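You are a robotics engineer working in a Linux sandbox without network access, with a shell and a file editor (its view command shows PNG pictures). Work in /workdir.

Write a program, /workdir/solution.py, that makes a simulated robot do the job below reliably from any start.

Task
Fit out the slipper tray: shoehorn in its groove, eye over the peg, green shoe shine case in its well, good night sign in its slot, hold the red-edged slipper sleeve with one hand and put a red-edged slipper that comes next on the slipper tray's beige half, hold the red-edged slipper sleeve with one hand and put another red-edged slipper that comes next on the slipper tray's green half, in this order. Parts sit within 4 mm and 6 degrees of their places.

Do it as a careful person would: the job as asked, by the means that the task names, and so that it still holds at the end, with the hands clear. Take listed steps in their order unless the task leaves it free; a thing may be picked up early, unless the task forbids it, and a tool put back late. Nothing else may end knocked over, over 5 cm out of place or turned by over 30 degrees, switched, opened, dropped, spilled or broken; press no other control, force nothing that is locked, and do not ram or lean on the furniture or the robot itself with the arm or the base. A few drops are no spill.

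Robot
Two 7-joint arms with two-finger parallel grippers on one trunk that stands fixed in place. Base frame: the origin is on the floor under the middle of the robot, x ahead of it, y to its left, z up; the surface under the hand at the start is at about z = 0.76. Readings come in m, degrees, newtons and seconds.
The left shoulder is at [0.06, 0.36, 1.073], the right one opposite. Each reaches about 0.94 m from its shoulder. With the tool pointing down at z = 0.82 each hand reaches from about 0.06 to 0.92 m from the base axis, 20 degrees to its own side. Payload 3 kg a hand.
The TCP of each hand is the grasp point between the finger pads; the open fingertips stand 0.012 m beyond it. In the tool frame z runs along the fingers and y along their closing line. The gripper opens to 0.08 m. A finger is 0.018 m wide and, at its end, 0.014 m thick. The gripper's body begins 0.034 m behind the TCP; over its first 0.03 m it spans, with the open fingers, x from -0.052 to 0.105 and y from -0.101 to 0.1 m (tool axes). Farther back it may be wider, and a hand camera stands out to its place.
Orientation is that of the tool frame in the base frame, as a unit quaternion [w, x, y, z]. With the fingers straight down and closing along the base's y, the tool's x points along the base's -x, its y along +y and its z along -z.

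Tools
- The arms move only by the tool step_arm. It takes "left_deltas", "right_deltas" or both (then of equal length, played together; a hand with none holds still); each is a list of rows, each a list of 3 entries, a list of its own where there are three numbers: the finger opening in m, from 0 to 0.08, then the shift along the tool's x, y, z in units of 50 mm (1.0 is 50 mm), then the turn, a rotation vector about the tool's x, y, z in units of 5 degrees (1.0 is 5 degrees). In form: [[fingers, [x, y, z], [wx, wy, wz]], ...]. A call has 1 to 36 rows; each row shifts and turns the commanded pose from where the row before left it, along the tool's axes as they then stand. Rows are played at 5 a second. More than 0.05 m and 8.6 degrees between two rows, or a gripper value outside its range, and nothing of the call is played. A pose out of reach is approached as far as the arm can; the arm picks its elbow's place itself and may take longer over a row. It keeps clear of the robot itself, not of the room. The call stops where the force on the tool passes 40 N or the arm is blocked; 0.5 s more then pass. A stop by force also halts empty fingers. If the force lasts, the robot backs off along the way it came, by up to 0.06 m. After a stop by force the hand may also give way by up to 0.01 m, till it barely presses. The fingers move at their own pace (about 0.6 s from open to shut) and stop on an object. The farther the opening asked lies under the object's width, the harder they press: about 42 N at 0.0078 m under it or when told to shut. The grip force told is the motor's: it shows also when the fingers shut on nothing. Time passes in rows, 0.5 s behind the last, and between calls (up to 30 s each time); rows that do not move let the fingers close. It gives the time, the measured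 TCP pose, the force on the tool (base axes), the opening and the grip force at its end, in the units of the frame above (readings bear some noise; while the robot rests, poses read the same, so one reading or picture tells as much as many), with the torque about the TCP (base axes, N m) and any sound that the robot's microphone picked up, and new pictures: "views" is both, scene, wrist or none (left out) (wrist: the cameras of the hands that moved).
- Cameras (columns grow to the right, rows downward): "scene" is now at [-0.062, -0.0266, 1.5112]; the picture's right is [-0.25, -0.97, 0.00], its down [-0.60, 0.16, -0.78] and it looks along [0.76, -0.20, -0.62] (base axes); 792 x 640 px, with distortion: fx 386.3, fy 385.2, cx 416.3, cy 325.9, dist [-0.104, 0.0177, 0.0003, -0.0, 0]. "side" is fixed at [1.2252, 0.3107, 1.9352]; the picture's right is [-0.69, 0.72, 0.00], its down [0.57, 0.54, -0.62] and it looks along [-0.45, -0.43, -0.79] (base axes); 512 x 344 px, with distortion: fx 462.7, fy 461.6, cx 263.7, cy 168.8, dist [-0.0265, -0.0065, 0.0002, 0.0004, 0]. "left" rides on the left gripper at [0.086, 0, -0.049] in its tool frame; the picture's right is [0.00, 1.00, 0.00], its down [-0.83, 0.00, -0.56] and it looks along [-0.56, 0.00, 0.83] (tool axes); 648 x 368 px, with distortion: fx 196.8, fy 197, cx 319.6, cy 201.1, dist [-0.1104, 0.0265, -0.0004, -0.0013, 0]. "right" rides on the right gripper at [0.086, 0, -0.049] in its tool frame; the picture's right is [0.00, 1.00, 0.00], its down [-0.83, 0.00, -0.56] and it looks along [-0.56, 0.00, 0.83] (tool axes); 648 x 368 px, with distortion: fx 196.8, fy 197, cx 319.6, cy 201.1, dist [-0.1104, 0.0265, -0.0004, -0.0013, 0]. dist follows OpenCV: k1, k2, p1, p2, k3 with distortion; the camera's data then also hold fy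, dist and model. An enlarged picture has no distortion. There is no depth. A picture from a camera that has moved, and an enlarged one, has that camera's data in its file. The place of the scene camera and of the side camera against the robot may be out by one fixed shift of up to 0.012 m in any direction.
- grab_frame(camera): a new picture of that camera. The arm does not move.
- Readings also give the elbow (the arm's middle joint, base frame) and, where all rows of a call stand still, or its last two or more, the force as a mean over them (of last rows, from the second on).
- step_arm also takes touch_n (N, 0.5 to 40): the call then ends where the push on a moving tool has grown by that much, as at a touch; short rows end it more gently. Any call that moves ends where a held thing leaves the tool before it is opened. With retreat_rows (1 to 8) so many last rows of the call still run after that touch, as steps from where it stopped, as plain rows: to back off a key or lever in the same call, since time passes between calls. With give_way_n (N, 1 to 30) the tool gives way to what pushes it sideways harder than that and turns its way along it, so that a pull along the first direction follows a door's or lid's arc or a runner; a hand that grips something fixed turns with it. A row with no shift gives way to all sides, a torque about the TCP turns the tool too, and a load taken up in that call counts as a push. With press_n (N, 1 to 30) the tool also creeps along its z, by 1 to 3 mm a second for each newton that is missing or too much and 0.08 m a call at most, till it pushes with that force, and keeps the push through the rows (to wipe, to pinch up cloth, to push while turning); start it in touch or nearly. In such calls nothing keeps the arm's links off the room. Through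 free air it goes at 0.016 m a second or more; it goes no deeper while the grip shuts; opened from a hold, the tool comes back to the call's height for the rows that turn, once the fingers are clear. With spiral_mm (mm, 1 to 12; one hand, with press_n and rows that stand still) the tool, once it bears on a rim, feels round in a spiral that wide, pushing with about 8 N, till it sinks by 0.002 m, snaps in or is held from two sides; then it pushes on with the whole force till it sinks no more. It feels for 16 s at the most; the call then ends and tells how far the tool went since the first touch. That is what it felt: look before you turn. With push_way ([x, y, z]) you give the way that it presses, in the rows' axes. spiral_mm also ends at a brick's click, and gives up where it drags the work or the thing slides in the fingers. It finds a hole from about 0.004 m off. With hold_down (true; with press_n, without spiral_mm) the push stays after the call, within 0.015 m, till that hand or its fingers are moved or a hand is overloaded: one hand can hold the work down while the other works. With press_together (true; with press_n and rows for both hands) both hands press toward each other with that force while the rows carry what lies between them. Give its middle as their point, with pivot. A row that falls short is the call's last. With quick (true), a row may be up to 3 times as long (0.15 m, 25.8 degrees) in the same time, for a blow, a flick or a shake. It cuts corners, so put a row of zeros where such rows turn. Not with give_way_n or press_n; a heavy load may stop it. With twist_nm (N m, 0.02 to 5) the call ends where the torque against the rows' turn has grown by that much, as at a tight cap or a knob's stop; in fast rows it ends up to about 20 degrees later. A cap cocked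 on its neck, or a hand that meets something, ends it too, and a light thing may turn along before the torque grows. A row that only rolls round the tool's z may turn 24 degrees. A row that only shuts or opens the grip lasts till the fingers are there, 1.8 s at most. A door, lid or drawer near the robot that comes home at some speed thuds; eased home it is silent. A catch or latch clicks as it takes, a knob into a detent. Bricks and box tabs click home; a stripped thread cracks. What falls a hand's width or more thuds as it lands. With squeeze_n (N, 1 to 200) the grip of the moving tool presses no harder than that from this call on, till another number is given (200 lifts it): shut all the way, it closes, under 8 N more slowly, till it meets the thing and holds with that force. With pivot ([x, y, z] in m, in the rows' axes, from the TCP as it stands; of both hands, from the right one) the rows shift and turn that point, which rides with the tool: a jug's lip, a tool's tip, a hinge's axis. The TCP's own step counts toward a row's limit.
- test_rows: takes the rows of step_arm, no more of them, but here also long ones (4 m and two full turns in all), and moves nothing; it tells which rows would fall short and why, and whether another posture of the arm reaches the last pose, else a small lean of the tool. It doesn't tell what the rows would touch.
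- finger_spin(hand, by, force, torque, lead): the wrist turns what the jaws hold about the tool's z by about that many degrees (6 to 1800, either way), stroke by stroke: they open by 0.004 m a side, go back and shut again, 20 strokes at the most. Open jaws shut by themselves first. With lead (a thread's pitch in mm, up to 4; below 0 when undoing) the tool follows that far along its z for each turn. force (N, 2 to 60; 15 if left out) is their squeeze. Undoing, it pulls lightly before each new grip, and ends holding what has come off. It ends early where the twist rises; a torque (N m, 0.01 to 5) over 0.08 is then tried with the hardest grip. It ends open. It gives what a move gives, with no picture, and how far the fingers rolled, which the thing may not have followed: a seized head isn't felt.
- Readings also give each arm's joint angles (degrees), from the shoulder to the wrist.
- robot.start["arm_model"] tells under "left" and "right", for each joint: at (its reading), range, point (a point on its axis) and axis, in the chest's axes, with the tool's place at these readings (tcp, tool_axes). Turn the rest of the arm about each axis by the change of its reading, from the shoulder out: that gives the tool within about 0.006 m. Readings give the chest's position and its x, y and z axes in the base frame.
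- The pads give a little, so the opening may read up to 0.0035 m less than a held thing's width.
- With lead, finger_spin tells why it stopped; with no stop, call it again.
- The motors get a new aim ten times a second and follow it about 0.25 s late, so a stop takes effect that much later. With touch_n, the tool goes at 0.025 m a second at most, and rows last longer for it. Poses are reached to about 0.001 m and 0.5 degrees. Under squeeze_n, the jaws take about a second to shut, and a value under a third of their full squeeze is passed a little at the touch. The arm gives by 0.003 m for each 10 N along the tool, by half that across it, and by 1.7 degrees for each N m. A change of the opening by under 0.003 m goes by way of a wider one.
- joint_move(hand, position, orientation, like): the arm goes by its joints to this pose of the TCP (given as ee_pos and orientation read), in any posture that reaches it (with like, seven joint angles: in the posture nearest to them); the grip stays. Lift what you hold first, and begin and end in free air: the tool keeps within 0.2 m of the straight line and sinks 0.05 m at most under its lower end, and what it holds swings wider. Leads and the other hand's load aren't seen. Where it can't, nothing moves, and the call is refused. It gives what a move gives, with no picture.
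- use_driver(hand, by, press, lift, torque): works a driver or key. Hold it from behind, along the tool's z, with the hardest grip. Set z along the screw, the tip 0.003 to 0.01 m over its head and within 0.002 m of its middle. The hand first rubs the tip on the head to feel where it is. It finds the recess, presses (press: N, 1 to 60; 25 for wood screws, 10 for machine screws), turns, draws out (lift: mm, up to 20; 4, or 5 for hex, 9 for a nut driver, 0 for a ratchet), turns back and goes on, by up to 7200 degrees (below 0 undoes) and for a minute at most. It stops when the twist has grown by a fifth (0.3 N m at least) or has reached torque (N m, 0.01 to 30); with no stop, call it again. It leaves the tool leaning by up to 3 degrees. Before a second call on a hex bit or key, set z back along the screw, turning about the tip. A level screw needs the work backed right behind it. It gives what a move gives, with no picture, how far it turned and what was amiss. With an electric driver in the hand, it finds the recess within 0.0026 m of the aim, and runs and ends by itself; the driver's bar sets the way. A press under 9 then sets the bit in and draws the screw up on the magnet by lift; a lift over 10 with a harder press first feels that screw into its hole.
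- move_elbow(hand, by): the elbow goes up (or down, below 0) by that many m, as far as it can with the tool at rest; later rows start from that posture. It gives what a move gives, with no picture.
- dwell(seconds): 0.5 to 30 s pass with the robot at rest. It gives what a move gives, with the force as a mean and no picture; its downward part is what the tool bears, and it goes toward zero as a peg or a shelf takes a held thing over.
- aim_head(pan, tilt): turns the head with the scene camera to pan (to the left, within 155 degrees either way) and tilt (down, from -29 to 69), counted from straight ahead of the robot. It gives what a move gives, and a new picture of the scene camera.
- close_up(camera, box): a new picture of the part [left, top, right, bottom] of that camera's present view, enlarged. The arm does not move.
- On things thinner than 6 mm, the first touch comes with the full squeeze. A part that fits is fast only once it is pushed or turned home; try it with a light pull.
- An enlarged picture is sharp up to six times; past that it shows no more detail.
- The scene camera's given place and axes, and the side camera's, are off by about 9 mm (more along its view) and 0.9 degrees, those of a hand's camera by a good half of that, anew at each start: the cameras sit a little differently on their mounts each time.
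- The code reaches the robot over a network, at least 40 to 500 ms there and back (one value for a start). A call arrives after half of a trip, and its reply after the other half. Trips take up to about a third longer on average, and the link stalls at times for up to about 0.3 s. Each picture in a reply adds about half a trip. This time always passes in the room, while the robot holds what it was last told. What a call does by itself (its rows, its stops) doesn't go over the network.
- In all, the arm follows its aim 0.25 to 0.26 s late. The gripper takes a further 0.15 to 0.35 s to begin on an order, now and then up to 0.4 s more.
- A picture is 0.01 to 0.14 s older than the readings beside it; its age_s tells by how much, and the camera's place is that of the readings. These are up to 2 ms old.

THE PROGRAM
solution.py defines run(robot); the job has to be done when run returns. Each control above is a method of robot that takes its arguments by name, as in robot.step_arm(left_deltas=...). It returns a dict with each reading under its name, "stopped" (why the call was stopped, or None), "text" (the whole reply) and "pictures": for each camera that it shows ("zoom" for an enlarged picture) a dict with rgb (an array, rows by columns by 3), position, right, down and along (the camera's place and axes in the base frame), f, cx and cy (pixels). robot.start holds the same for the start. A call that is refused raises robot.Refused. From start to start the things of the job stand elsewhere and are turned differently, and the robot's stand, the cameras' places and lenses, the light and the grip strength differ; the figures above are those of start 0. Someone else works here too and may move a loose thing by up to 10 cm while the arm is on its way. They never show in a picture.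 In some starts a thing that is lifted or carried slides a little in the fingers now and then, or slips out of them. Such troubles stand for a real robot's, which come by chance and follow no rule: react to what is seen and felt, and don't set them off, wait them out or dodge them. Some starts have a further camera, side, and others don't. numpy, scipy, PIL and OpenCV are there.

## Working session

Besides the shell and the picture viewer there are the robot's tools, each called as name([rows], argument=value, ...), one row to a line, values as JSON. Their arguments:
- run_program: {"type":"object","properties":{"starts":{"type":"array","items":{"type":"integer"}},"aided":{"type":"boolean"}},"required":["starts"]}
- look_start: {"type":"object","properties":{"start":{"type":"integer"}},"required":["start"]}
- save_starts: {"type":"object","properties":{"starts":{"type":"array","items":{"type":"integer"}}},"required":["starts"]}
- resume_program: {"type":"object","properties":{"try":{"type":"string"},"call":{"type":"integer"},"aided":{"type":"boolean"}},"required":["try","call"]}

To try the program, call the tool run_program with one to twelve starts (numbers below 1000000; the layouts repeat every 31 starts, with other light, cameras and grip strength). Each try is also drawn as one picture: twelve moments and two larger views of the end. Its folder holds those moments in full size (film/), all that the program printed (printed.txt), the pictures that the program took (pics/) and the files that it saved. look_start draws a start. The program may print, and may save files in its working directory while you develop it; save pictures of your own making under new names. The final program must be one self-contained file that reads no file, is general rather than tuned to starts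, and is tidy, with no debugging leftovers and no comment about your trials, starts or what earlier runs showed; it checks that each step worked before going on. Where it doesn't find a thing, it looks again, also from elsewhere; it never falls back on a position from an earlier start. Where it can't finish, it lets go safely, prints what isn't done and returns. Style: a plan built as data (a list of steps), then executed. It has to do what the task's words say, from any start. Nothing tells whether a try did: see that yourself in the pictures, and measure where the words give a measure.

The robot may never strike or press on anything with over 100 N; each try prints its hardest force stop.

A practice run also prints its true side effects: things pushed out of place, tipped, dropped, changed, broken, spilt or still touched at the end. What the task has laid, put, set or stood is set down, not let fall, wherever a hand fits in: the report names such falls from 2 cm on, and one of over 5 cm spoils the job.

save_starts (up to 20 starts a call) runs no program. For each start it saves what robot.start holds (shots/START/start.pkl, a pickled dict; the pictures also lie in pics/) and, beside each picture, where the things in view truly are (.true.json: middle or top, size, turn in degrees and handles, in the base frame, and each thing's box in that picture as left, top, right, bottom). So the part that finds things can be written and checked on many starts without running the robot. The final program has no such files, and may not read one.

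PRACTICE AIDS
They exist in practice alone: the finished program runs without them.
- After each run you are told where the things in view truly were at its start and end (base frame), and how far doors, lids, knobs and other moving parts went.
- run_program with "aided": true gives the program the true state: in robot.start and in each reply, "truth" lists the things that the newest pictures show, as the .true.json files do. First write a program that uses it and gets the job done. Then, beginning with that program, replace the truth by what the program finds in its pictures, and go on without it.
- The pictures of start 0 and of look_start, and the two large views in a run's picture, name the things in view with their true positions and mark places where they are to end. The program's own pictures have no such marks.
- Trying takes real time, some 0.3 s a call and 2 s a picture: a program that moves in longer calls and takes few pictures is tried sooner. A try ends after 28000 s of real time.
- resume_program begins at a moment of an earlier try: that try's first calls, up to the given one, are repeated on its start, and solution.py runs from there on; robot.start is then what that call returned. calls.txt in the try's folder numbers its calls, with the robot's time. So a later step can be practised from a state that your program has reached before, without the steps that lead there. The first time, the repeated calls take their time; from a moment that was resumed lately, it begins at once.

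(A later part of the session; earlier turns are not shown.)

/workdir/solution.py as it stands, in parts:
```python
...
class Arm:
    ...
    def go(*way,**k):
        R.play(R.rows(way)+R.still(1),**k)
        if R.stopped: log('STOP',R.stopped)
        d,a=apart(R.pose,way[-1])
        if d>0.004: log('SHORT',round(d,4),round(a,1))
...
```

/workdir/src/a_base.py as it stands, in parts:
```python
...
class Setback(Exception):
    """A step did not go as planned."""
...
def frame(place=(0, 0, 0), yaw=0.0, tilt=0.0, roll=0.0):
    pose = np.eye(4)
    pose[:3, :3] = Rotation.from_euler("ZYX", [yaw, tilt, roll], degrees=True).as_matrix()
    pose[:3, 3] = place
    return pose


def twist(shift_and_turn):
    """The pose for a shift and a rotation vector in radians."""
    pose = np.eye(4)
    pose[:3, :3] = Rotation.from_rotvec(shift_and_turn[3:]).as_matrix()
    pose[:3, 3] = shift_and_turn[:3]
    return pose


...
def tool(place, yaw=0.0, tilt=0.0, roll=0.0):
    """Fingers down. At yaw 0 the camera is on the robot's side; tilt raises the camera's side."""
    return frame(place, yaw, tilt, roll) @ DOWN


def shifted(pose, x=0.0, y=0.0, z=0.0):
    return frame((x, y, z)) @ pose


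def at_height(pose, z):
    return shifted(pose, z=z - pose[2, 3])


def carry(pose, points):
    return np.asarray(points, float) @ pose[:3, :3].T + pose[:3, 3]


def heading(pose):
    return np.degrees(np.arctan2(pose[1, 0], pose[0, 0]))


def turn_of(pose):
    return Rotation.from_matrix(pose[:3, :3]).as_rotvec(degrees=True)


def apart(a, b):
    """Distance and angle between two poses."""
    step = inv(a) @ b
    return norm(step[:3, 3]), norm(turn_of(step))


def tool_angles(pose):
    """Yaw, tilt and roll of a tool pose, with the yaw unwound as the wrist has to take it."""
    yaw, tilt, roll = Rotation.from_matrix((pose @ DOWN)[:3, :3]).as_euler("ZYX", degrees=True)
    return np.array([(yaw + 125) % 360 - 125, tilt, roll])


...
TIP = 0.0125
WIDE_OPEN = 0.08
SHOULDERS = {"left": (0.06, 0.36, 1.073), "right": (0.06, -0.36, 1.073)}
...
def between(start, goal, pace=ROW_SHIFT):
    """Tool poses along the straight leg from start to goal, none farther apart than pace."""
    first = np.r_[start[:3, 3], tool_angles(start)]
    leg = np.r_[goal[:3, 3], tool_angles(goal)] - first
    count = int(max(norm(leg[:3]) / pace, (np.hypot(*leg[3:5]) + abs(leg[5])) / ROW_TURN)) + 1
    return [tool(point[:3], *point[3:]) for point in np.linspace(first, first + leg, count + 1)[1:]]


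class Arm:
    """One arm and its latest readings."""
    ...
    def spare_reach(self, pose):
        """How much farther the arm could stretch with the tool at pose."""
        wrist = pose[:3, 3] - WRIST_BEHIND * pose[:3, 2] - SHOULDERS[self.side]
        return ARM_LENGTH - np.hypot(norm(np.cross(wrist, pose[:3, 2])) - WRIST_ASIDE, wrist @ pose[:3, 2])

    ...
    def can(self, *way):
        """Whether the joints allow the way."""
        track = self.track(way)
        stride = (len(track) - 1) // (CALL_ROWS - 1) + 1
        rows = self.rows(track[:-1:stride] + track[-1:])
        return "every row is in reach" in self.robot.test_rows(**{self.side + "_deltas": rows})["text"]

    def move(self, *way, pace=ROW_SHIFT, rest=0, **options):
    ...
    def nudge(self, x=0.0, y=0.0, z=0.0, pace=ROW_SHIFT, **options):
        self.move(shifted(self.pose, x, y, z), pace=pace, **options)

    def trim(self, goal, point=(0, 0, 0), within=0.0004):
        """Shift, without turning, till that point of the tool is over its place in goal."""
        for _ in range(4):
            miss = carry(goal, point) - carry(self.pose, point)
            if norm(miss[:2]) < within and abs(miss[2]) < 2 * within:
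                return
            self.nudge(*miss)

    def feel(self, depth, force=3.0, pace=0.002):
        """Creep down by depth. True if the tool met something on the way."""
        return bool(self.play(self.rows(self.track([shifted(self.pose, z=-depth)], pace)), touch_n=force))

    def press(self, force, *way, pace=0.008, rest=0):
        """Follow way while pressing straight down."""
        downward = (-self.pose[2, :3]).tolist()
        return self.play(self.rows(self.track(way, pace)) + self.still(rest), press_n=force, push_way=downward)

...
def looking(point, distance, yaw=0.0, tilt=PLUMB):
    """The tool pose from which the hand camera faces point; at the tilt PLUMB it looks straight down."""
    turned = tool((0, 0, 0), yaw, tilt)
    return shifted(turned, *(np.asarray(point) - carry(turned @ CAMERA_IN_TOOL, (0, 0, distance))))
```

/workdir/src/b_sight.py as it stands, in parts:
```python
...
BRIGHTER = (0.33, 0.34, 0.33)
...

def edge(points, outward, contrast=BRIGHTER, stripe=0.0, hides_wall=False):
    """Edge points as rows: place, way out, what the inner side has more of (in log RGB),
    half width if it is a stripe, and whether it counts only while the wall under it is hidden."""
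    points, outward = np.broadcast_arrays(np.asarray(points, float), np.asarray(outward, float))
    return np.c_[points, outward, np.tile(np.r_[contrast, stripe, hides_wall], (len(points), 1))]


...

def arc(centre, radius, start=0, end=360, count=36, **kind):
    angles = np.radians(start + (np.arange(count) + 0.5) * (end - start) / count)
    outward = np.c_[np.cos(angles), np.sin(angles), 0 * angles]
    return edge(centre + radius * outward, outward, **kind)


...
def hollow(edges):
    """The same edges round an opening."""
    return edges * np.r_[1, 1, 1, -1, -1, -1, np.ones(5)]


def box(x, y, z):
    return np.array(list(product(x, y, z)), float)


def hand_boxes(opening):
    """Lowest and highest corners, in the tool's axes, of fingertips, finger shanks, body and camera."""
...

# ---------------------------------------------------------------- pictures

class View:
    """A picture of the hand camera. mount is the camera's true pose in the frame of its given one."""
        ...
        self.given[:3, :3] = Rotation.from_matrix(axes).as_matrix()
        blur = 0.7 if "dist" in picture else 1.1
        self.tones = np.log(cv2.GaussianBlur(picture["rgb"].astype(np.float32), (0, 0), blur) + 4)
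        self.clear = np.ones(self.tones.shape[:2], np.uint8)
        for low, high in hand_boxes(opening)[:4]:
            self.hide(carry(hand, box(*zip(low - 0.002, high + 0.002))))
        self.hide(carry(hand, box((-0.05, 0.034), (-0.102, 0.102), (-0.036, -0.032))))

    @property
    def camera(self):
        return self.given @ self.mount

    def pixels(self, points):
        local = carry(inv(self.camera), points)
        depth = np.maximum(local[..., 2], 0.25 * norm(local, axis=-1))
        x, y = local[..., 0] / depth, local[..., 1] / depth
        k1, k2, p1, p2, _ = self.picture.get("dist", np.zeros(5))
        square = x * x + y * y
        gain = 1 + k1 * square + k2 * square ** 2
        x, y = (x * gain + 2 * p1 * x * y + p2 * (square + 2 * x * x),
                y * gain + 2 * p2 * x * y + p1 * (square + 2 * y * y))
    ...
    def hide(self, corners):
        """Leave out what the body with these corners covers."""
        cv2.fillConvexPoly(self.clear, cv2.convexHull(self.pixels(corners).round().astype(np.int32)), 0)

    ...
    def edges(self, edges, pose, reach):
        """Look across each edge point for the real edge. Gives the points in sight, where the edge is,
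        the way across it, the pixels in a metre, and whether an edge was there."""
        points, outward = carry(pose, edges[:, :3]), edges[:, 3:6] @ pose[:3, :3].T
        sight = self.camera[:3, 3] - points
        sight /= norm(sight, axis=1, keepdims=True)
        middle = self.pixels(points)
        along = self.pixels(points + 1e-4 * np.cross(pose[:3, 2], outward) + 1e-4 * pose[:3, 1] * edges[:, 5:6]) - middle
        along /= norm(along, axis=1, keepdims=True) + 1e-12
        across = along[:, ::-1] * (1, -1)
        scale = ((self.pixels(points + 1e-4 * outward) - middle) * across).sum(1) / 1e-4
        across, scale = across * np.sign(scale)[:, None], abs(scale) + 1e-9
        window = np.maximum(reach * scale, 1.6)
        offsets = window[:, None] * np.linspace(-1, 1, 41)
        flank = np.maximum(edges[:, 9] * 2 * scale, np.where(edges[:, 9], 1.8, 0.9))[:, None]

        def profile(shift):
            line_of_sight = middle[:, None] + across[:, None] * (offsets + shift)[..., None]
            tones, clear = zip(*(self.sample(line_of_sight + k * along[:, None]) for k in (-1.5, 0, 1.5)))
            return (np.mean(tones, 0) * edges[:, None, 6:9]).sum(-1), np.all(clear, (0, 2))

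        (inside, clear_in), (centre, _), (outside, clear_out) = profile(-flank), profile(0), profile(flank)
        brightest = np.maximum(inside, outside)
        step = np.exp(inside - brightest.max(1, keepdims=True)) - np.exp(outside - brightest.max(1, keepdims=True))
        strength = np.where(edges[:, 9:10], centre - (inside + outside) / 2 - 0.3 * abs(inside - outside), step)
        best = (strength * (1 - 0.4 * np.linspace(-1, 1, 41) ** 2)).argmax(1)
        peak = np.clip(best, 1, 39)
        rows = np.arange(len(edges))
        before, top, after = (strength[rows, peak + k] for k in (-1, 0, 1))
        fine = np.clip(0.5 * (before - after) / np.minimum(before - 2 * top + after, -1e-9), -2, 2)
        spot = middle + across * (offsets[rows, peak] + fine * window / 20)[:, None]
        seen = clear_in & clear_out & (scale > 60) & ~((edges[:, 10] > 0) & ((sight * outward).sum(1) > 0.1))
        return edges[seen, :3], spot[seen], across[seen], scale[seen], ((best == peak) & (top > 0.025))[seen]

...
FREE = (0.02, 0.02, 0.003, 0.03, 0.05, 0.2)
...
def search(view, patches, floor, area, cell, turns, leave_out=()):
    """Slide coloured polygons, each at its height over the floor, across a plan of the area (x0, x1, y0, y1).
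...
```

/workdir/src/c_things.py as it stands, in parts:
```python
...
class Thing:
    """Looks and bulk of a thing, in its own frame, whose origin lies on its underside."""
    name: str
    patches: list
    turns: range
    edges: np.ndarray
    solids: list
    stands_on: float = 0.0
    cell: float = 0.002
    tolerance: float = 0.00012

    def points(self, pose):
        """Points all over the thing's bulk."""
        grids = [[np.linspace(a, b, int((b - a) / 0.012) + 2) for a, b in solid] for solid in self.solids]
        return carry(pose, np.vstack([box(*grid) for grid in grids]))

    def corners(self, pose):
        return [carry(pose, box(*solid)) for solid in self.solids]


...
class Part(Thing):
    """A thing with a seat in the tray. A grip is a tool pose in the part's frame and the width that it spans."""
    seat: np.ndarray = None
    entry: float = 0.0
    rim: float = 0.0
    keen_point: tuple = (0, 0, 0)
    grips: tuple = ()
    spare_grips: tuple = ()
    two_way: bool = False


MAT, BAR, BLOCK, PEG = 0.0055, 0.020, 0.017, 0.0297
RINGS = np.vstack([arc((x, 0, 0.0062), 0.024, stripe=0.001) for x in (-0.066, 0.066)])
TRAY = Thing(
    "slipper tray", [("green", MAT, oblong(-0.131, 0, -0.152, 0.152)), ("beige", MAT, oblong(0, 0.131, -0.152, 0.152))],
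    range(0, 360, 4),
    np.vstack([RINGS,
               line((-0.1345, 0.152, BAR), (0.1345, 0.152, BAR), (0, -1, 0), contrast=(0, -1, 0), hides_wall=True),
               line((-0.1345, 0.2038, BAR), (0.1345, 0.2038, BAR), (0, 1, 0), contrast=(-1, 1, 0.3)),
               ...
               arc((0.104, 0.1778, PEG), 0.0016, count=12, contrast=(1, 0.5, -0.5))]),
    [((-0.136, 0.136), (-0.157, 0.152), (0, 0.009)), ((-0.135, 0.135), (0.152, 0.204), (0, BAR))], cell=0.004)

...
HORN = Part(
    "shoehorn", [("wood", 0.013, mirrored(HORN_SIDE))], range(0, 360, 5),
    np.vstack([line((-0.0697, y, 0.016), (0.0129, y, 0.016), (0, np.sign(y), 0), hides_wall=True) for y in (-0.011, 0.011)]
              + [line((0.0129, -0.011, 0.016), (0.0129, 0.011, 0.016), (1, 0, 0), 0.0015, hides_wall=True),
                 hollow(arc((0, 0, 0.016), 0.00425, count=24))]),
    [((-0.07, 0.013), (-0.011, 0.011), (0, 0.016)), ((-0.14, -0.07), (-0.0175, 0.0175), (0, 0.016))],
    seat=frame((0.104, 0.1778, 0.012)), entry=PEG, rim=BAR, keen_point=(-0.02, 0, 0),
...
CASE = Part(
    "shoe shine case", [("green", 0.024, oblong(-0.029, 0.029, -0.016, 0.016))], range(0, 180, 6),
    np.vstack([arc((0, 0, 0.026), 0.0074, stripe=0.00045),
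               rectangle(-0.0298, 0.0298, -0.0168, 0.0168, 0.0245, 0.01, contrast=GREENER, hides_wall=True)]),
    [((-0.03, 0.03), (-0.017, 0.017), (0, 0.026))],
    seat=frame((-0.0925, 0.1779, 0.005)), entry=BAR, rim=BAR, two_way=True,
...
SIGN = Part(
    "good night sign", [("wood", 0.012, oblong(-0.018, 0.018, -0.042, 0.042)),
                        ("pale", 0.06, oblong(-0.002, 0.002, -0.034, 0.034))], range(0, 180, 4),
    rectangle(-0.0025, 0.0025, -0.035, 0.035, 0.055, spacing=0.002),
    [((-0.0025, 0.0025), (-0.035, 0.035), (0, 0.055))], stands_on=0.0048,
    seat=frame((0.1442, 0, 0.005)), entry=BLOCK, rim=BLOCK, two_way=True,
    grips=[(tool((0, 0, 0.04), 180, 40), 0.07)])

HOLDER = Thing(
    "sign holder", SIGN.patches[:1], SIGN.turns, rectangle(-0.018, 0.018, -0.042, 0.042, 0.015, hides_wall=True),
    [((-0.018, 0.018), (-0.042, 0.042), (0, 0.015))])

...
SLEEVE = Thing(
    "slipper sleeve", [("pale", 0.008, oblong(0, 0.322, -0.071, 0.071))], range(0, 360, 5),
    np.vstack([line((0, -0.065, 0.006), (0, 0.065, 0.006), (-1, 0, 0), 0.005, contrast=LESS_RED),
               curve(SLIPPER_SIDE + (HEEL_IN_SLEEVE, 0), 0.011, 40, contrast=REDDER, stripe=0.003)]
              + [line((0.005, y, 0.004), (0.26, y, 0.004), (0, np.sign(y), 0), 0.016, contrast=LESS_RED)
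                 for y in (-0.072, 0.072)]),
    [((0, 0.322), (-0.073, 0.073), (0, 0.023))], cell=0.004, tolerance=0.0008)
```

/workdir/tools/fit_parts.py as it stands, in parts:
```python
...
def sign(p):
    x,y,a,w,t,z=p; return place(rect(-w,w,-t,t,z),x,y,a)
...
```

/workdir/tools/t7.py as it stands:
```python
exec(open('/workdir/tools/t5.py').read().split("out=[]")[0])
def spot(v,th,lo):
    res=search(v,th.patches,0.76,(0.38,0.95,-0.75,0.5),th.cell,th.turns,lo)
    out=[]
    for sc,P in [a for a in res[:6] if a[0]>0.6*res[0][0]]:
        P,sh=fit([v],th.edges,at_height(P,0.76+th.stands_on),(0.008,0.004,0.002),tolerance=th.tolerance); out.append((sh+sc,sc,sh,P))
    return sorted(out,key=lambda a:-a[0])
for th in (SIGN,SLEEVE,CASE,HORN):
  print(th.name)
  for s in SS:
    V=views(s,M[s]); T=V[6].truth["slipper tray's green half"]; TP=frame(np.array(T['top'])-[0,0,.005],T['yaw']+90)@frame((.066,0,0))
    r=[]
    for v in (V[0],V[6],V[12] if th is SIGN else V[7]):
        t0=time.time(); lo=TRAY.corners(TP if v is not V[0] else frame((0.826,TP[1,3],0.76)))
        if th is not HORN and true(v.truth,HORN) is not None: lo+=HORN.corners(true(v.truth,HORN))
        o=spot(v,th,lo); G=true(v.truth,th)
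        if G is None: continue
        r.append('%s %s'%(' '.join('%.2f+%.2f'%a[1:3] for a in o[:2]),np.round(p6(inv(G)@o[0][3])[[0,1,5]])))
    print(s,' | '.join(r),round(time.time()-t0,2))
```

```bash
cd /workdir; python3 - <<'E'
s=open('src/b_sight.py').read()
a=s.index("def edge("); b=s.index("def arc(")
s=s[:a]+'''def edge(points, outward, along=None, contrast=BRIGHTER, stripe=0.0, hides_wall=False):
    """Edge points as rows: place, way out, way along, what the inner side has more of (in log RGB),
    half width if it is a stripe, and whether it counts only while the wall under it is hidden."""
    along = np.cross((0, 0, 1), outward) if along is None else along
    return np.c_[np.hstack(np.broadcast_arrays(points, outward, along)),
                 np.tile(np.r_[contrast, stripe, hides_wall], (len(points), 1))]


def line(start, end, outward, spacing=0.003, **kind):
    span = np.subtract(end, start)
    count = int(np.clip(norm(span) / spacing, 4, 40))
    return edge(np.linspace(start, end, count + 2)[1:-1], outward, span / norm(span), **kind)


'''+s[b:]
s=s.replace("np.r_[1, 1, 1, -1, -1, -1, np.ones(5)]","np.r_[1, 1, 1, -1, -1, -1, np.ones(8)]")
s=s.replace("points + 1e-4 * np.cross(pose[:3, 2], outward) + 1e-4 * pose[:3, 1] * edges[:, 5:6]) - middle","points + 1e-4 * edges[:, 6:9] @ pose[:3, :3].T) - middle")
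s=s.replace("        sight = self.camera[:3, 3] - points\n","        contrast, stripe, hides_wall = edges[:, None, 9:12], edges[:, 12], edges[:, 13] > 0\n        sight = self.camera[:3, 3] - points\n")
s=s.replace("np.maximum(edges[:, 9] * 2 * scale, np.where(edges[:, 9], 1.8, 0.9))","np.maximum(stripe * 2 * scale, np.where(stripe, 1.8, 0.9))")
s=s.replace("edges[:, None, 6:9]).sum","contrast).sum").replace("np.where(edges[:, 9:10], centre","np.where(stripe[:, None], centre").replace("~((edges[:, 10] > 0) &","~(hides_wall &")
s=s.replace('''

# ---------------------------------------------------------------- pictures''','''

def gap(boxes, pose, points):
    """The least distance from the boxes, standing at pose, to the points."""
    local = carry(inv(pose), points)
    outside = np.maximum(boxes[:, None, 0] - local, local - boxes[:, None, 1])
    return (norm(np.maximum(outside, 0), axis=-1) + np.minimum(outside.max(-1), 0)).min()


def lowest(boxes, pose):
    return min(carry(pose, box(*corners.T))[:, 2].min() for corners in boxes)


# ---------------------------------------------------------------- pictures''')
open('src/b_sight.py','w').write(s)
s=open('src/c_things.py').read()
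s=s.replace("    stands_on: float = 0.0\n","    least_match: float\n    stands_on: float = 0.0\n")
s=s.replace("(0, BAR))], cell","(0, BAR))], 1.2, cell")
s=s.replace("(-0.0175, 0.0175), (0, 0.016))],","(-0.0175, 0.0175), (0, 0.016))], 1.4,")
s=s.replace("(-0.017, 0.017), (0, 0.026))],","(-0.017, 0.017), (0, 0.026))], 0.7,")
s=s.replace("(0, 0.055))], stands_on","(0, 0.055))], 1.05, stands_on")
s=s.replace("(-0.042, 0.042), (0, 0.015))])","(-0.042, 0.042), (0, 0.015))], 1.1)")
s=s.replace("(0, 0.023))], cell","(0, 0.023))], 1.45, cell")
s=s.replace("    two_way: bool = False\n","    two_way: bool = False\n    low_edges: tuple = ()\n")
s=s.replace("grips=[(tool((0, 0, 0.04), 180, 40), 0.07)])","""grips=[(tool((0, 0, 0.04), 180, 40), 0.07)],
    low_edges=[line((0.0025, -0.035, 0), (0.0025, 0.035, 0), (0, 0, -1), 0.002)]
    + [line((0.0025, y, 0), (0.0025, y, 0.03), (0, np.sign(y), 0)) for y in (-0.035, 0.035)])""")
s=s.replace('''    def corners(self, pose):''','''    @property
    def boxes(self):
        return np.array(self.solids).transpose(0, 2, 1)

    def corners(self, pose):''')
open('src/c_things.py','w').write(s)
E
cat > src/d_job.py <<'E'


# ---------------------------------------------------------------- looking and moving about

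DESK = (0.36, 1.08, -0.8, 0.55)
SURVEYS = [((0.68, -0.2), 0, 22), ((0.62, -0.42), 0, 25), ((0.62, 0.05), 25, 15), ((0.6, -0.15), 90, 25),
           ((0.85, -0.25), 0, 0)]
LEFT_REST, RIGHT_REST = tool((0.5, 0.47, 1.08)), tool((0.52, -0.36, 1.02), 90)
HALF_TURN = frame(yaw=180)


class Desk:
    """What the robot knows of the desk, and how it looks and moves there."""

    def __init__(self, robot):
        readings = dict(robot.start)
        self.robot = robot
        self.left, self.right = Arm(robot, "left", readings), Arm(robot, "right", readings)
        self.mount = np.eye(4)
        self.table = 0.76
        self.places = {}
        self.held, self.in_hand = None, None

    def look(self, points=None):
        """The right hand's picture, and an enlarged one round points."""
        def view(picture):
            return View(picture, self.mount, self.right.pose, self.right.width)

        views = [view(self.robot.grab_frame(camera="right")["pictures"]["right"])]
        if points is not None:
            size = np.array(views[0].clear.shape[::-1])
            pixels = np.clip(views[0].pixels(points), 0, size)
            half = size * np.clip((np.ptp(pixels, axis=0) / size).max() / 2 + 0.025, 1 / 12, 0.4)
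            middle = np.clip((pixels.min(0) + pixels.max(0)) / 2, half, size - half)
            frame_box = np.r_[middle - half, middle + half].astype(int).tolist()
            views.append(view(self.robot.close_up(camera="right", box=frame_box)["pictures"]["zoom"]))
        return views

    def spot(self, view, thing, area=DESK):
        """The thing's pose if the picture shows it, else None."""
        others = [corners for other in (TRAY, HORN) if other in self.places and thing in (CASE, SIGN, HOLDER)
                  for corners in other.corners(self.places[other])]
        best, best_match = None, thing.least_match
        for score, pose in search(view, thing.patches, self.table, area, thing.cell, thing.turns, others)[:6]:
            if score > 0.25:
                pose, share = fit([view], thing.edges, shifted(pose, z=thing.stands_on), (0.008, 0.004, 0.002),
                                  tolerance=max(thing.tolerance, 0.0003))
                if score + share > best_match:
                    best, best_match = pose, score + share
        return best

    def note(self, view, *things):
        for thing in things:
            pose = self.spot(view, thing)
            if pose is not None:
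                self.places[thing] = pose
                if thing is SIGN:
                    self.places[HOLDER] = at_height(pose, self.table)

    def survey(self, *things):
        """Look over the desk from one place after another till the first of the things is found."""
        self.places.pop(things[0], None)
        for (x, y), yaw, tilt in SURVEYS:
            self.travel(self.in_reach(looking((x, y, self.table), 0.38, yaw, tilt)))
            view = self.look()[0]
            self.note(view, *things)
            if things[0] in self.places:
                return view
        raise Setback(f"the {things[0].name} is nowhere to be seen")

    def in_reach(self, pose):
        """The pose, drawn toward the right shoulder till the arm gets there with ease."""
        for _ in range(40):
            if self.right.spare_reach(pose) > 0.02:
                break
            pose = shifted(pose, *(0.015 * (SHOULDERS["right"] - pose[:3, 3])[:2]))
        return pose

    def obstacles(self, *but):
        return np.vstack([np.zeros((1, 3))] + [thing.points(pose) for thing, pose in self.places.items() if thing not in but])

    def way(self, start, goal):
        """Up, across and down, as low as keeps the right hand and its load well over everything."""
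        boxes, points = hand_boxes(self.right.opening), self.obstacles(self.held)
        points = points[np.r_[True, points[1:, 2] > self.table + 0.024]]

        def clear(pose):
            if lowest(boxes, pose) < self.table + 0.048 or gap(boxes, pose, points) < 0.012:
                return False
            return not self.held or (lowest(self.held.boxes, pose @ self.in_hand) > self.table + 0.036
                                     and gap(self.held.boxes, pose @ self.in_hand, points) > 0.012)

        for height in self.table + np.arange(0.06, 0.2, 0.01):
            ends = [at_height(pose, max(height, pose[2, 3])) for pose in (start, goal)]
            if all(clear(pose) for pose in between(*ends, pace=0.02)):
                break
        return [pose for pose, end in zip(ends, (start, goal)) if pose[2, 3] > end[2, 3]] + [goal]

    def travel(self, goal):
        self.right.move(*self.way(self.right.pose, goal))


# ---------------------------------------------------------------- the tray and its parts

CALIBRATION_VIEWS = [(0, 0, 0.24), (90, 10, 0.25), (135, 42, 0.22), (180, 26, 0.2)]
PART_SQUEEZE = 22
STAGE = frame((-0.066, -0.07, MAT), -90)


class Fitter(Desk):

    def calibrate(self):
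        """Find the tray, and learn from its emblems how the hand camera really sits."""
        self.left.move(LEFT_REST)
        views = [self.survey(TRAY)]
        tray = self.places[TRAY]
        for yaw, tilt, distance in CALIBRATION_VIEWS:
            self.travel(self.in_reach(looking(carry(tray, (-0.015, 0, 0)), distance, yaw, tilt)))
            views += self.look()
        sightings = {}
        for view in views:
            pose = self.spot(view, TRAY)
            if pose is not None and apart(pose, tray)[0] < 0.035:
                pose, _ = fit([view], RINGS, pose, (0.009, 0.005, 0.002), (0.02, 0.02, 0.01, 0.02, 0.02, 0.1))
                sightings[view] = view.edges(RINGS, pose, 0.0015)
        if len(sightings) < 4:
            raise Setback("the tray's emblems were not seen from enough sides")
        slack = np.array([0.01, 0.01, 0.01, 0.02, 0.02, 0.02, 0.05, 0.05, 0.02, 0.001, 0.001, 0.2])

        def misses(change):
            for view in sightings:
                view.mount = twist((change * slack)[:6])
            pose = tray @ twist((change * slack)[6:])
            return np.concatenate([view.misses(seen, pose)[seen[4]] for view, seen in sightings.items()])

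        change = least_squares(lambda c: np.r_[misses(c), c], np.zeros(12), loss="soft_l1").x
        if np.percentile(abs(misses(change)), 85) > 2.5:
            raise Setback("the pictures of the tray do not agree")
        self.mount = views[0].mount = twist((change * slack)[:6])
        tray = tray @ twist((change * slack)[6:])
        self.places[TRAY], self.table = frame(tray[:3, 3], heading(tray)), tray[2, 3]
        self.note(views[0], HORN, CASE, SIGN, SLEEVE)

    def check_tray(self, views):
        """Measure the tray anew; if it is not where it was, find it again. True if it had stayed."""
        pose, share = fit(views, TRAY.edges, self.places[TRAY], (0.004, 0.002, 0.001),
                          (0.01, 0.01, 0.0005, 0.002, 0.002, 0.05))
        if share > 0.55:
            self.places[TRAY] = frame(pose[:3, 3], heading(pose))
            self.exact_tray = pose
            return True
        pose = self.spot(views[0], TRAY)
        if pose is None:
            self.survey(TRAY)
        else:
            self.places[TRAY] = pose
        return False

    def shortfall(self):
        """How far the tray has to come toward the robot for the hand to reach the groove and the slot."""
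        for distance in np.arange(0, 0.2, 0.002):
            tray = shifted(self.places[TRAY], x=-distance)
            if all(self.right.spare_reach(tray @ part.seat @ part.grips[0][0]) > 0.009 for part in (HORN, SIGN)):
                break
        return distance

    def draw_tray(self):
        """Draw the tray nearer with the fingertips on its mat, no farther than is needed."""
        arm = self.right
        for _ in range(4):
            if self.shortfall() < 0.005:
                return
            spot = self.places[TRAY] @ tool((-0.035, 0.033, MAT + TIP + 0.002), 180, 12)
            arm.opening = 0.0
            self.travel(shifted(spot, z=0.045))
            if not self.check_tray(self.look()):
                continue
            distance = self.shortfall() + 0.002
            arm.move(shifted(spot, z=0.005))
            arm.feel(0.008)
            arm.press(5, rest=2)
            arm.press(5, shifted(arm.pose, x=-distance))
            arm.nudge(z=0.08)
            self.places[TRAY] = shifted(self.places[TRAY], x=0.002 - distance)
            self.check_tray(self.look())
        raise Setback("the tray does not come within reach")

    def choose_grip(self, part):
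        """The grip that takes the part to its seat with room for the hand, else one that takes it to the mat,
        to be laid the right way round. Gives the part's pose, the grip, the width and where the part goes."""
        arm, points = self.right, self.obstacles(part)
        poses = [self.places[part]] + [self.places[part] @ HALF_TURN] * part.two_way
        options = []
        for grips, target, extra in ((part.grips, part.seat, 0), (part.spare_grips, STAGE, 100)):
            for pose, (rank, (grip, width)) in product(poses, enumerate(grips)):
                start, end = pose @ grip, self.places[TRAY] @ target @ grip
                boxes = hand_boxes(min(width + 0.014, WIDE_OPEN))
                room = min([gap(boxes, shifted(start, z=z), points) for z in (0, 0.015, 0.03)]
                           + [gap(boxes[4:], end, points)])
                turning = abs(tool_angles(start)[0] - tool_angles(end)[0])
                if min(arm.spare_reach(start), arm.spare_reach(end)) > 0.002 and room > -0.002:
                    cost = extra + 0.3 * rank + turning / 90 + 300 * max(0, 0.008 - room) + 200 * (room < 0.002)
                    options.append((cost, pose, grip, width, target))
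        for _, pose, grip, width, target in sorted(options, key=lambda option: option[0])[:12]:
            start, end = pose @ grip, self.places[TRAY] @ target @ grip
            if arm.can(*self.way(arm.pose, start), shifted(start, z=0.05), shifted(end, z=0.04), end):
                return pose, grip, width, target
        raise Setback(f"there is no way to grip the {part.name}")

    def examine(self, part, expected):
        """A close look at a part that lies under the hand. Gives its pose, or None if it is gone."""
        views = self.look(carry(expected, part.edges[:, :3]))
        pose, share = fit(views, part.edges, expected, (0.005, 0.003, 0.0015, 0.001))
        if share > 0.7:
            return pose
        return self.spot(views[0], part)

    def pick(self, part):
        """Grip the part and lift it. Gives the place in the tray where it is to go."""
        arm = self.right
        for _ in range(5):
            if part not in self.places:
                self.survey(part, *(thing for thing in (HORN, CASE, SIGN, SLEEVE) if thing is not part))
            pose, grip, width, target = self.choose_grip(part)
            arm.opening = min(width + 0.014, WIDE_OPEN)
            self.travel(shifted(pose @ grip, z=0.05))
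            seen = self.examine(part, pose)
            if seen is None:
                del self.places[part]
                continue
            self.places[part] = seen
            distance, angle = apart(seen, pose)
            if distance < 0.006 and angle < 5:
                break
        else:
            raise Setback(f"the {part.name} does not stay where it is seen")
        goal = seen @ grip
        above = min(0.04, part.boxes[:, 1, 2].max() + seen[2, 3] + 0.003 - lowest(hand_boxes(arm.opening), goal))
        arm.move(shifted(goal, z=above))
        arm.trim(shifted(goal, z=above), within=0.001)
        if arm.feel(arm.pose[2, 3] - goal[2, 3], force=5, pace=0.004):
            raise Setback(f"the fingers met something on their way down to the {part.name}")
        arm.grip(0.0, rows=2, squeeze_n=PART_SQUEEZE)
        if abs(arm.width - width + 0.001) > 0.004:
            raise Setback(f"the fingers did not close on the {part.name}")
        centred = inv(arm.pose) @ seen
        self.held, self.in_hand, self.held_width = part, shifted(centred, y=-centred[1, 3]), arm.width
        del self.places[part]
        arm.nudge(z=0.016, pace=0.008)
        return target

    def gauge(self):
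        """Measure how the held part sits in the fingers, and where the tray is. True if the tray had stayed."""
        arm, part = self.right, self.held
        if arm.width < self.held_width - 0.004:
            raise Setback(f"the {part.name} slipped out of the fingers")
        edges = np.vstack([part.edges, *part.low_edges])
        pose = arm.pose @ self.in_hand
        views = self.look(np.vstack([carry(pose, edges[:, :3]), carry(shifted(pose, z=-0.012), edges[:, :3])]))
        pose, share = fit(views, edges, pose, (0.005, 0.003, 0.0015, 0.001), FREE)
        if share < 0.5:
            raise Setback(f"the {part.name} cannot be made out in the fingers")
        self.in_hand = inv(arm.pose) @ pose
        for view, corners in product(views, part.corners(pose)):
            view.hide(corners)
        return self.check_tray(views)

    def over_seat(self, height):
        """The tool pose that has the held part over its seat, its underside at that height in the tray."""
        return self.exact_tray @ at_height(self.held.seat, height) @ inv(self.in_hand)

    def let_go(self):
        arm, part = self.right, self.held
        self.places[part] = arm.pose @ self.in_hand
        arm.grip(min(arm.width + 0.009, WIDE_OPEN), rows=2)
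        self.held = None
        arm.nudge(z=0.04, pace=0.015)

    def insert(self):
        """Bring the held part over its seat, line it up by sight and lower it in by touch."""
        arm, part = self.right, self.held
        for _ in range(6):
            self.exact_tray = self.places[TRAY]
            hover = self.over_seat(part.entry + 0.009)
            if apart(arm.pose, hover)[0] > 0.03:
                self.travel(hover)
            else:
                arm.move(shifted(arm.pose, z=hover[2, 3] - arm.pose[2, 3]), hover, pace=0.01)
            if not self.gauge():
                continue
            goal = self.over_seat(part.entry + 0.0025)
            arm.move(goal, pace=0.006)
            arm.trim(goal, carry(self.in_hand, part.keen_point))
            floor = self.exact_tray[2, 3]
            to_floor = (arm.pose @ self.in_hand)[2, 3] - floor - part.seat[2, 3] + 0.001
            to_rim = lowest(hand_boxes(arm.width), arm.pose) - floor - part.rim - 0.0005
            arm.feel(min(to_floor, to_rim))
            if self.gauge_seating():
                return self.let_go()
        raise Setback(f"the {part.name} does not go into its seat")

    def gauge_seating(self):
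        return (self.right.pose @ self.in_hand)[2, 3] - self.exact_tray[2, 3] < self.held.entry - 0.006

    def lay_down(self, target):
        arm = self.right
        self.travel(shifted(self.places[TRAY] @ target @ inv(self.in_hand), z=0.006))
        arm.feel(0.007)
        self.let_go()

    def is_seated(self, part):
        """Look from where the hand is whether the part lies in its seat."""
        views = self.look(carry(self.places[TRAY] @ part.seat, part.edges[:, :3]))
        pose, share = fit(views, part.edges, self.places[TRAY] @ part.seat, (0.005, 0.003, 0.0015, 0.001), FREE)
        for view, corners in product(views, part.corners(pose)):
            view.hide(corners)
        self.check_tray(views)
        self.places[part] = pose
        distance, angle = apart(self.exact_tray @ part.seat, pose)
        return share > 0.5 and distance < 0.0035 and angle < 5

    def fit_part(self, part):
        self.draw_tray()
        target = self.pick(part)
        if target is STAGE:
            self.lay_down(target)
            if self.pick(part) is STAGE:
                raise Setback(f"the {part.name} cannot be taken the right way round")
        self.insert()
        if not self.is_seated(part):
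            raise Setback(f"the {part.name} does not lie right in its seat")
E
cat > src/dev.py <<'E'


# ================================================================ DEV
import pickle as _pk, traceback as _tb, sys as _sys, time as _time
np.set_printoptions(suppress=True,precision=1,linewidth=220)
_LOG=open('log.txt','w'); _S={'truth':{}, 'n':0,'clock':0,'views':[], 'all':[]}
def log(*a): print('%6.1f'%_S['clock'],*a,file=_LOG,flush=True)
def p6(P): return np.r_[P[:3,3]*1e3,turn_of(P)]
def tp(P): return np.r_[P[:3,3]*1e3,tool_angles(P)]
class _Rob:
    def __init__(s,r): s._r=r; s.start=r.start; s.Refused=r.Refused
    def __getattr__(s,n):
        f=getattr(s._r,n)
        def g(**k):
            r=f(**k); _S['n']+=1; _S['clock']=r.get('clock',_S['clock'])
            if r.get('truth'):
                seen=set()
                for t in r['truth']:
                    nm=t['name']
                    if nm=='red-edged slipper':
                        if nm not in seen: _S['truth'][nm]=[]
                        _S['truth'][nm].append(t); seen.add(nm)
                    else: _S['truth'][nm]=t
            who=_sys._getframe(1); names=[]
            while who and len(names)<4: names.append(who.f_code.co_name); who=who.f_back
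            if n=='step_arm':
                for sd in('left','right'):
                    if sd+'_deltas' in k:
                        A=Arm(None,sd,r)
                        log('  #%d'%_S['n'],'<'.join(x for x in names if x not in('play',)),sd[0],len(k[sd+'_deltas']),tp(A.pose),'F',r[sd+'_wrist_force'],'w%.1f'%(A.width*1e3),'q',np.round(r[sd+'_joint angles']).astype(int).tolist(),('STOP '+r['stopped'][:70]) if r['stopped'] else '', 'SOUND '+r['text'].split('sound')[1][:60] if 'sound' in r['text'] else '')
            elif n=='test_rows':
                if 'every row is in reach' not in r['text']: log('  #%d test'%_S['n'],r['text'][:200].replace('\n',' '))
            return r
        return g
_fit0=fit
def fit(views,edges,pose,reaches,*a,**k):
    P,sh=_fit0(views,edges,pose,reaches,*a,**k); who=_sys._getframe(1).f_code.co_name
    if who not in('spot','calibrate'):
        log('    fit',who,'#%d'%_S['n'],'share %.2f'%sh,'change',p6(inv(pose)@P),'at',p6(P))
        for v in views: v.marks=getattr(v,'marks',[])+[(v.edges(edges,P,0.001),P,k.get('tolerance',0.00012))]
        for i,v in enumerate(views):
            im=np.clip(v.picture['rgb'][...,::-1]*1.4,0,255).astype(np.uint8).copy()
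            for sg,Q,tol in v.marks:
                if len(sg[0]):
                    for u,m in zip(v.pixels(carry(Q,sg[0])),abs(v.misses(sg,Q,tol))): cv2.circle(im,(int(round(u[0]*16)),int(round(u[1]*16))),16,(0,255,255) if m<2.5 else (255,0,0),-1,cv2.LINE_AA,4)
            cv2.imwrite('v%03d_%d.jpg'%(v.n,i),im)
    return P,sh
_look0=Desk.look
def _look(self,*a,**k):
    V=_look0(self,*a,**k); who=_sys._getframe(1).f_code.co_name
    for v in V:
        v.n=_S['n']; _S['all'].append((who,_S['n'],{**{a:b for a,b in v.picture.items() if a!='rgb'},'jpg':cv2.imencode('.jpg',v.picture['rgb'],[1,97])[1]},self.right.pose,self.right.width,self.mount,dict(_S['truth'])))
    return V
Desk.look=_look
_spot0=Desk.spot
def _spot(self,view,thing,*a):
    P=_spot0(self,view,thing,*a); log('    spot',thing.name,None if P is None else p6(P)); return P
Desk.spot=_spot
def truth(*names):
    for n in names:
        t=_S['truth'].get(n)
        for t in (t if isinstance(t,list) else [t]):
            if t: log('    TRUE',{k:v for k,v in t.items() if k not in('size','box')})
def dump(): _pk.dump(_S['all'],open('views.pkl','wb'))
E
cat > src/t_rigid.py <<'E'
def run(robot):
    job=Fitter(_Rob(robot))
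    try:
        job.calibrate(); log('mount',p6(job.mount),job.table)
        for part,n in ((HORN,'shoehorn'),(CASE,'shoe shine case'),(SIGN,'good night sign')):
            log('==',part.name)
            try: job.fit_part(part); log('OK',part.name); print('OK',part.name)
            except Setback as e:
                log('FAIL',e); print('FAIL',e)
                if job.held: break
                job.right.grip(0.08 if part is SIGN else job.right.width+0.01); job.right.nudge(z=0.06)
            truth(n,"slipper tray's green half")
    except Exception: log(_tb.format_exc()); print(_tb.format_exc())
    dump()
E
cat > tools/b.sh <<'E'
#!/bin/bash
cd /workdir; cat src/a_base.py src/b_sight.py src/c_things.py src/d_job.py $(ls src/e_*.py 2>/dev/null) "${@/#/src/}" > solution.py; python3 -c "
import os; os.chdir('/tmp'); exec(open('/workdir/solution.py').read())" && wc -l solution.py
E
chmod +x tools/b.sh; tools/b.sh dev.py t_rigid.py; python3 tools/t7.py | sed -n '2,3p;13p'
```

```text
952 solution.py
6 0.54+1.00 0.51+1.00 [-1.  0.  0.] | 0.53+1.00 0.53+1.00 [-0.  1.  0.] | 0.48+0.94 0.47+0.94 [  -0.    1. -180.] 0.61
7 0.42+1.00 0.38+1.00 [-1. -0.  0.] | 0.44+0.77 0.40+0.73 [-1.  0.  2.] | 0.38+0.78 0.37+0.78 [-1. -2. -0.] 0.76
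6 0.93+0.95 0.94+0.38 [-3.  1.  0.] | 0.89+0.96 0.90+0.37 [-3.  1.  0.] | 0.93+0.96 0.93+0.38 [-3.  1.  0.] 0.38
```

run_program(starts=[0,6,11,21], aided=true)

```text
start 0: the program ran to its end; ended at 32 s after 17 calls; force stops 0; side effects: none; picture: runs/020_start0/film.png
truly, at the start (base frame, m): shoehorn middle [0.48, -0.258, 0.768], turned -5.0 degrees; shoe shine case middle [0.607, -0.334, 0.773], turned 150.0 degrees; good night sign middle [0.598, -0.147, 0.792], turned -112.0 degrees; red-edged slipper middle [0.59, 0.096, 0.773]; red-edged slipper sleeve middle [0.59, 0.074, 0.769]; slipper tray's beige half top [0.89, -0.324, 0.765], turned -90.0 degrees; red-edged slipper middle [0.59, 0.095, 0.764]; slipper tray's green half top [0.759, -0.324, 0.765], turned -90.0 degrees; coaster middle [0.76, 0.145, 0.763], turned -90.0 degrees; sign holder middle [0.598, -0.147, 0.767], turned -112.0 degrees; coaster middle [0.76, 0.27, 0.763], turned -90.0 degrees; sponge middle [0.755, -0.02, 0.776]
truly, at the end (base frame, m): shoehorn middle [0.48, -0.258, 0.768], turned -5.0 degrees; shoe shine case middle [0.607, -0.334, 0.773], turned 150.0 degrees; good night sign middle [0.598, -0.147, 0.792], turned -112.0 degrees; red-edged slipper middle [0.59, 0.096, 0.773]; red-edged slipper sleeve middle [0.59, 0.074, 0.769]; slipper tray's beige half top [0.89, -0.324, 0.765], turned -90.0 degrees; red-edged slipper middle [0.59, 0.095, 0.764]; slipper tray's green half top [0.759, -0.324, 0.765], turned -90.0 degrees; slipper tray middle [0.834, -0.3, 0.775], turned -90.0 degrees; sign holder middle [0.598, -0.147, 0.767], turned -112.0 degrees; sponge middle [0.755, -0.02, 0.776]; slipper sleeve middle [0.774, -0.659, 0.769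]; night light middle [1.135, -0.36, 0.835], turned -90.0 degrees; grey-edged slipper middle [0.776, -0.68, 0.776]; grey-edged slipper middle [0.774, -0.681, 0.764]; water bottle middle [1.1, -0.52, 0.847], turned -110.0 degrees
Traceback (most recent call last):
  File "solution.py", line 942, in run
    job.calibrate(); log('mount',p6(job.mount),job.table)
    ~~~~~~~~~~~~~^^
  File "solution.py", line 670, in calibrate
    raise Setback("the tray's emblems were not seen from enough sides")
<run_path>.Setback: the tray's emblems were not seen from enough sides

start 6: the program ran to its end; ended at 180 s after 137 calls; force stops 0; side effects: none; picture: runs/020_start6/film.png
truly, at the start (base frame, m): shoehorn middle [0.528, -0.052, 0.768], turned -12.0 degrees; shoe shine case middle [0.626, -0.118, 0.773], turned -101.0 degrees; good night sign middle [0.655, -0.009, 0.792], turned -90.0 degrees; red-edged slipper middle [0.59, 0.246, 0.773]; red-edged slipper sleeve middle [0.59, 0.224, 0.769]; slipper tray's beige half top [0.89, -0.174, 0.765], turned -90.0 degrees; red-edged slipper middle [0.59, 0.245, 0.764]; slipper tray's green half top [0.759, -0.174, 0.765], turned -90.0 degrees; sign holder middle [0.655, -0.009, 0.767], turned -90.0 degrees; coaster middle [0.76, 0.295, 0.763], turned -90.0 degrees; sponge middle [0.755, 0.13, 0.776]; slipper tray middle [0.834, -0.15, 0.775], turned -90.0 degrees; coaster middle [0.76, 0.42, 0.763], turned -90.0 degrees
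truly, at the end (base frame, m): shoehorn middle [0.833, 0.001, 0.78], turned -92.0 degrees; shoe shine case middle [0.7, 0.005, 0.785], turned -92.0 degrees; good night sign middle [0.937, -0.172, 0.779], turned -90.0 degrees; red-edged slipper middle [0.59, 0.246, 0.773]; red-edged slipper sleeve middle [0.59, 0.224, 0.769]; slipper tray's beige half top [0.85, -0.179, 0.765], turned -93.0 degrees; red-edged slipper middle [0.59, 0.245, 0.764]; slipper tray's green half top [0.719, -0.173, 0.765], turned -93.0 degrees; slipper tray middle [0.794, -0.153, 0.775], turned -93.0 degrees; night light middle [1.135, -0.21, 0.835], turned -90.0 degrees; lid middle [1.1, -0.37, 0.931], turned -110.0 degrees; water bottle middle [1.1, -0.37, 0.847], turned -110.0 degrees; lid middle [1.105, -0.44, 0.931], turned -95.0 degrees; water bottle middle [1.105, -0.44, 0.847], turned -95.0 degrees; sign holder middle [0.639, -0.006, 0.767], turned -92.0 degrees; sponge middle [0.755, 0.13, 0.776]
OK shoehorn
FAIL the shoe shine case does not lie right in its seat
FAIL the good night sign does not lie right in its seat

start 11: the program ran to its end; ended at 124 s after 91 calls; force stops 0; side effects: shoe sponge is still touched; picture: runs/020_start11/film.png
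truly, at the start (base frame, m): shoehorn middle [0.58, -0.35, 0.768], turned -81.0 degrees; shoe shine case middle [0.515, -0.257, 0.773], turned 81.0 degrees; good night sign middle [0.617, -0.168, 0.792], turned -62.0 degrees; red-edged slipper middle [0.59, 0.095, 0.764]; red-edged slipper sleeve middle [0.59, 0.074, 0.769]; slipper tray's beige half top [0.89, -0.324, 0.765], turned -90.0 degrees; red-edged slipper middle [0.59, 0.096, 0.773]; slipper tray's green half top [0.759, -0.324, 0.765], turned -90.0 degrees; sign holder middle [0.617, -0.168, 0.767], turned -62.0 degrees; sponge middle [0.755, -0.02, 0.776]
truly, at the end (base frame, m): shoehorn middle [0.849, -0.147, 0.78], turned -90.0 degrees; shoe shine case middle [0.718, -0.146, 0.793], turned 89.0 degrees; good night sign middle [0.617, -0.168, 0.792], turned -62.0 degrees; red-edged slipper middle [0.59, 0.095, 0.764]; red-edged slipper sleeve middle [0.59, 0.074, 0.769]; slipper tray's beige half top [0.872, -0.325, 0.765], turned -91.0 degrees; red-edged slipper middle [0.59, 0.096, 0.773]; slipper tray's green half top [0.741, -0.323, 0.765], turned -91.0 degrees; sign holder middle [0.617, -0.168, 0.767], turned -62.0 degrees; sponge middle [0.755, -0.02, 0.776]; slipper tray middle [0.815, -0.3, 0.775], turned -91.0 degrees; coaster middle [0.76, 0.145, 0.763], turned -90.0 degrees; wooden tray middle [0.99, 0.115, 0.791], turned -90.0 degrees; coaster middle [0.76, 0.27, 0.763], turned -90.0 degrees
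OK shoehorn
FAIL the shoe shine case does not go into its seat

start 21: the program ran to its end; ended at 114 s after 94 calls; force stops 0; side effects: shoe sponge is still touched; picture: runs/020_start21/film.png
truly, at the start (base frame, m): shoehorn middle [0.501, -0.11, 0.768], turned 145.0 degrees; shoe shine case middle [0.634, -0.23, 0.773], turned 163.0 degrees; good night sign middle [0.628, -0.13, 0.792], turned -75.0 degrees; red-edged slipper middle [0.59, 0.146, 0.773]; red-edged slipper sleeve middle [0.59, 0.124, 0.769]; slipper tray's beige half top [0.89, -0.274, 0.765], turned -90.0 degrees; red-edged slipper middle [0.59, 0.145, 0.764]; slipper tray's green half top [0.759, -0.274, 0.765], turned -90.0 degrees; sign holder middle [0.628, -0.13, 0.767], turned -75.0 degrees; coaster middle [0.76, 0.195, 0.763], turned -90.0 degrees; sponge middle [0.755, 0.03, 0.776]; slipper tray middle [0.834, -0.25, 0.775], turned -90.0 degrees; coaster middle [0.76, 0.32, 0.763], turned -90.0 degrees; slipper sleeve middle [0.774, -0.609, 0.769]
truly, at the end (base frame, m): shoehorn middle [0.845, -0.098, 0.78], turned -92.0 degrees; shoe shine case middle [0.714, -0.093, 0.793], turned -91.0 degrees; good night sign middle [0.628, -0.13, 0.792], turned -75.0 degrees; red-edged slipper middle [0.59, 0.146, 0.773]; red-edged slipper sleeve middle [0.59, 0.124, 0.769]; slipper tray's beige half top [0.864, -0.276, 0.765], turned -91.0 degrees; red-edged slipper middle [0.59, 0.145, 0.764]; slipper tray's green half top [0.733, -0.272, 0.765], turned -91.0 degrees; sign holder middle [0.628, -0.13, 0.767], turned -75.0 degrees; sponge middle [0.755, 0.03, 0.776]; slipper tray middle [0.808, -0.25, 0.775], turned -91.0 degrees; coaster middle [0.76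, 0.195, 0.763], turned -90.0 degrees; wooden tray middle [0.99, 0.165, 0.791], turned -90.0 degrees; coaster middle [0.76, 0.32, 0.763], turned -90.0 degrees
OK shoehorn
FAIL the shoe shine case does not go into its seat
```

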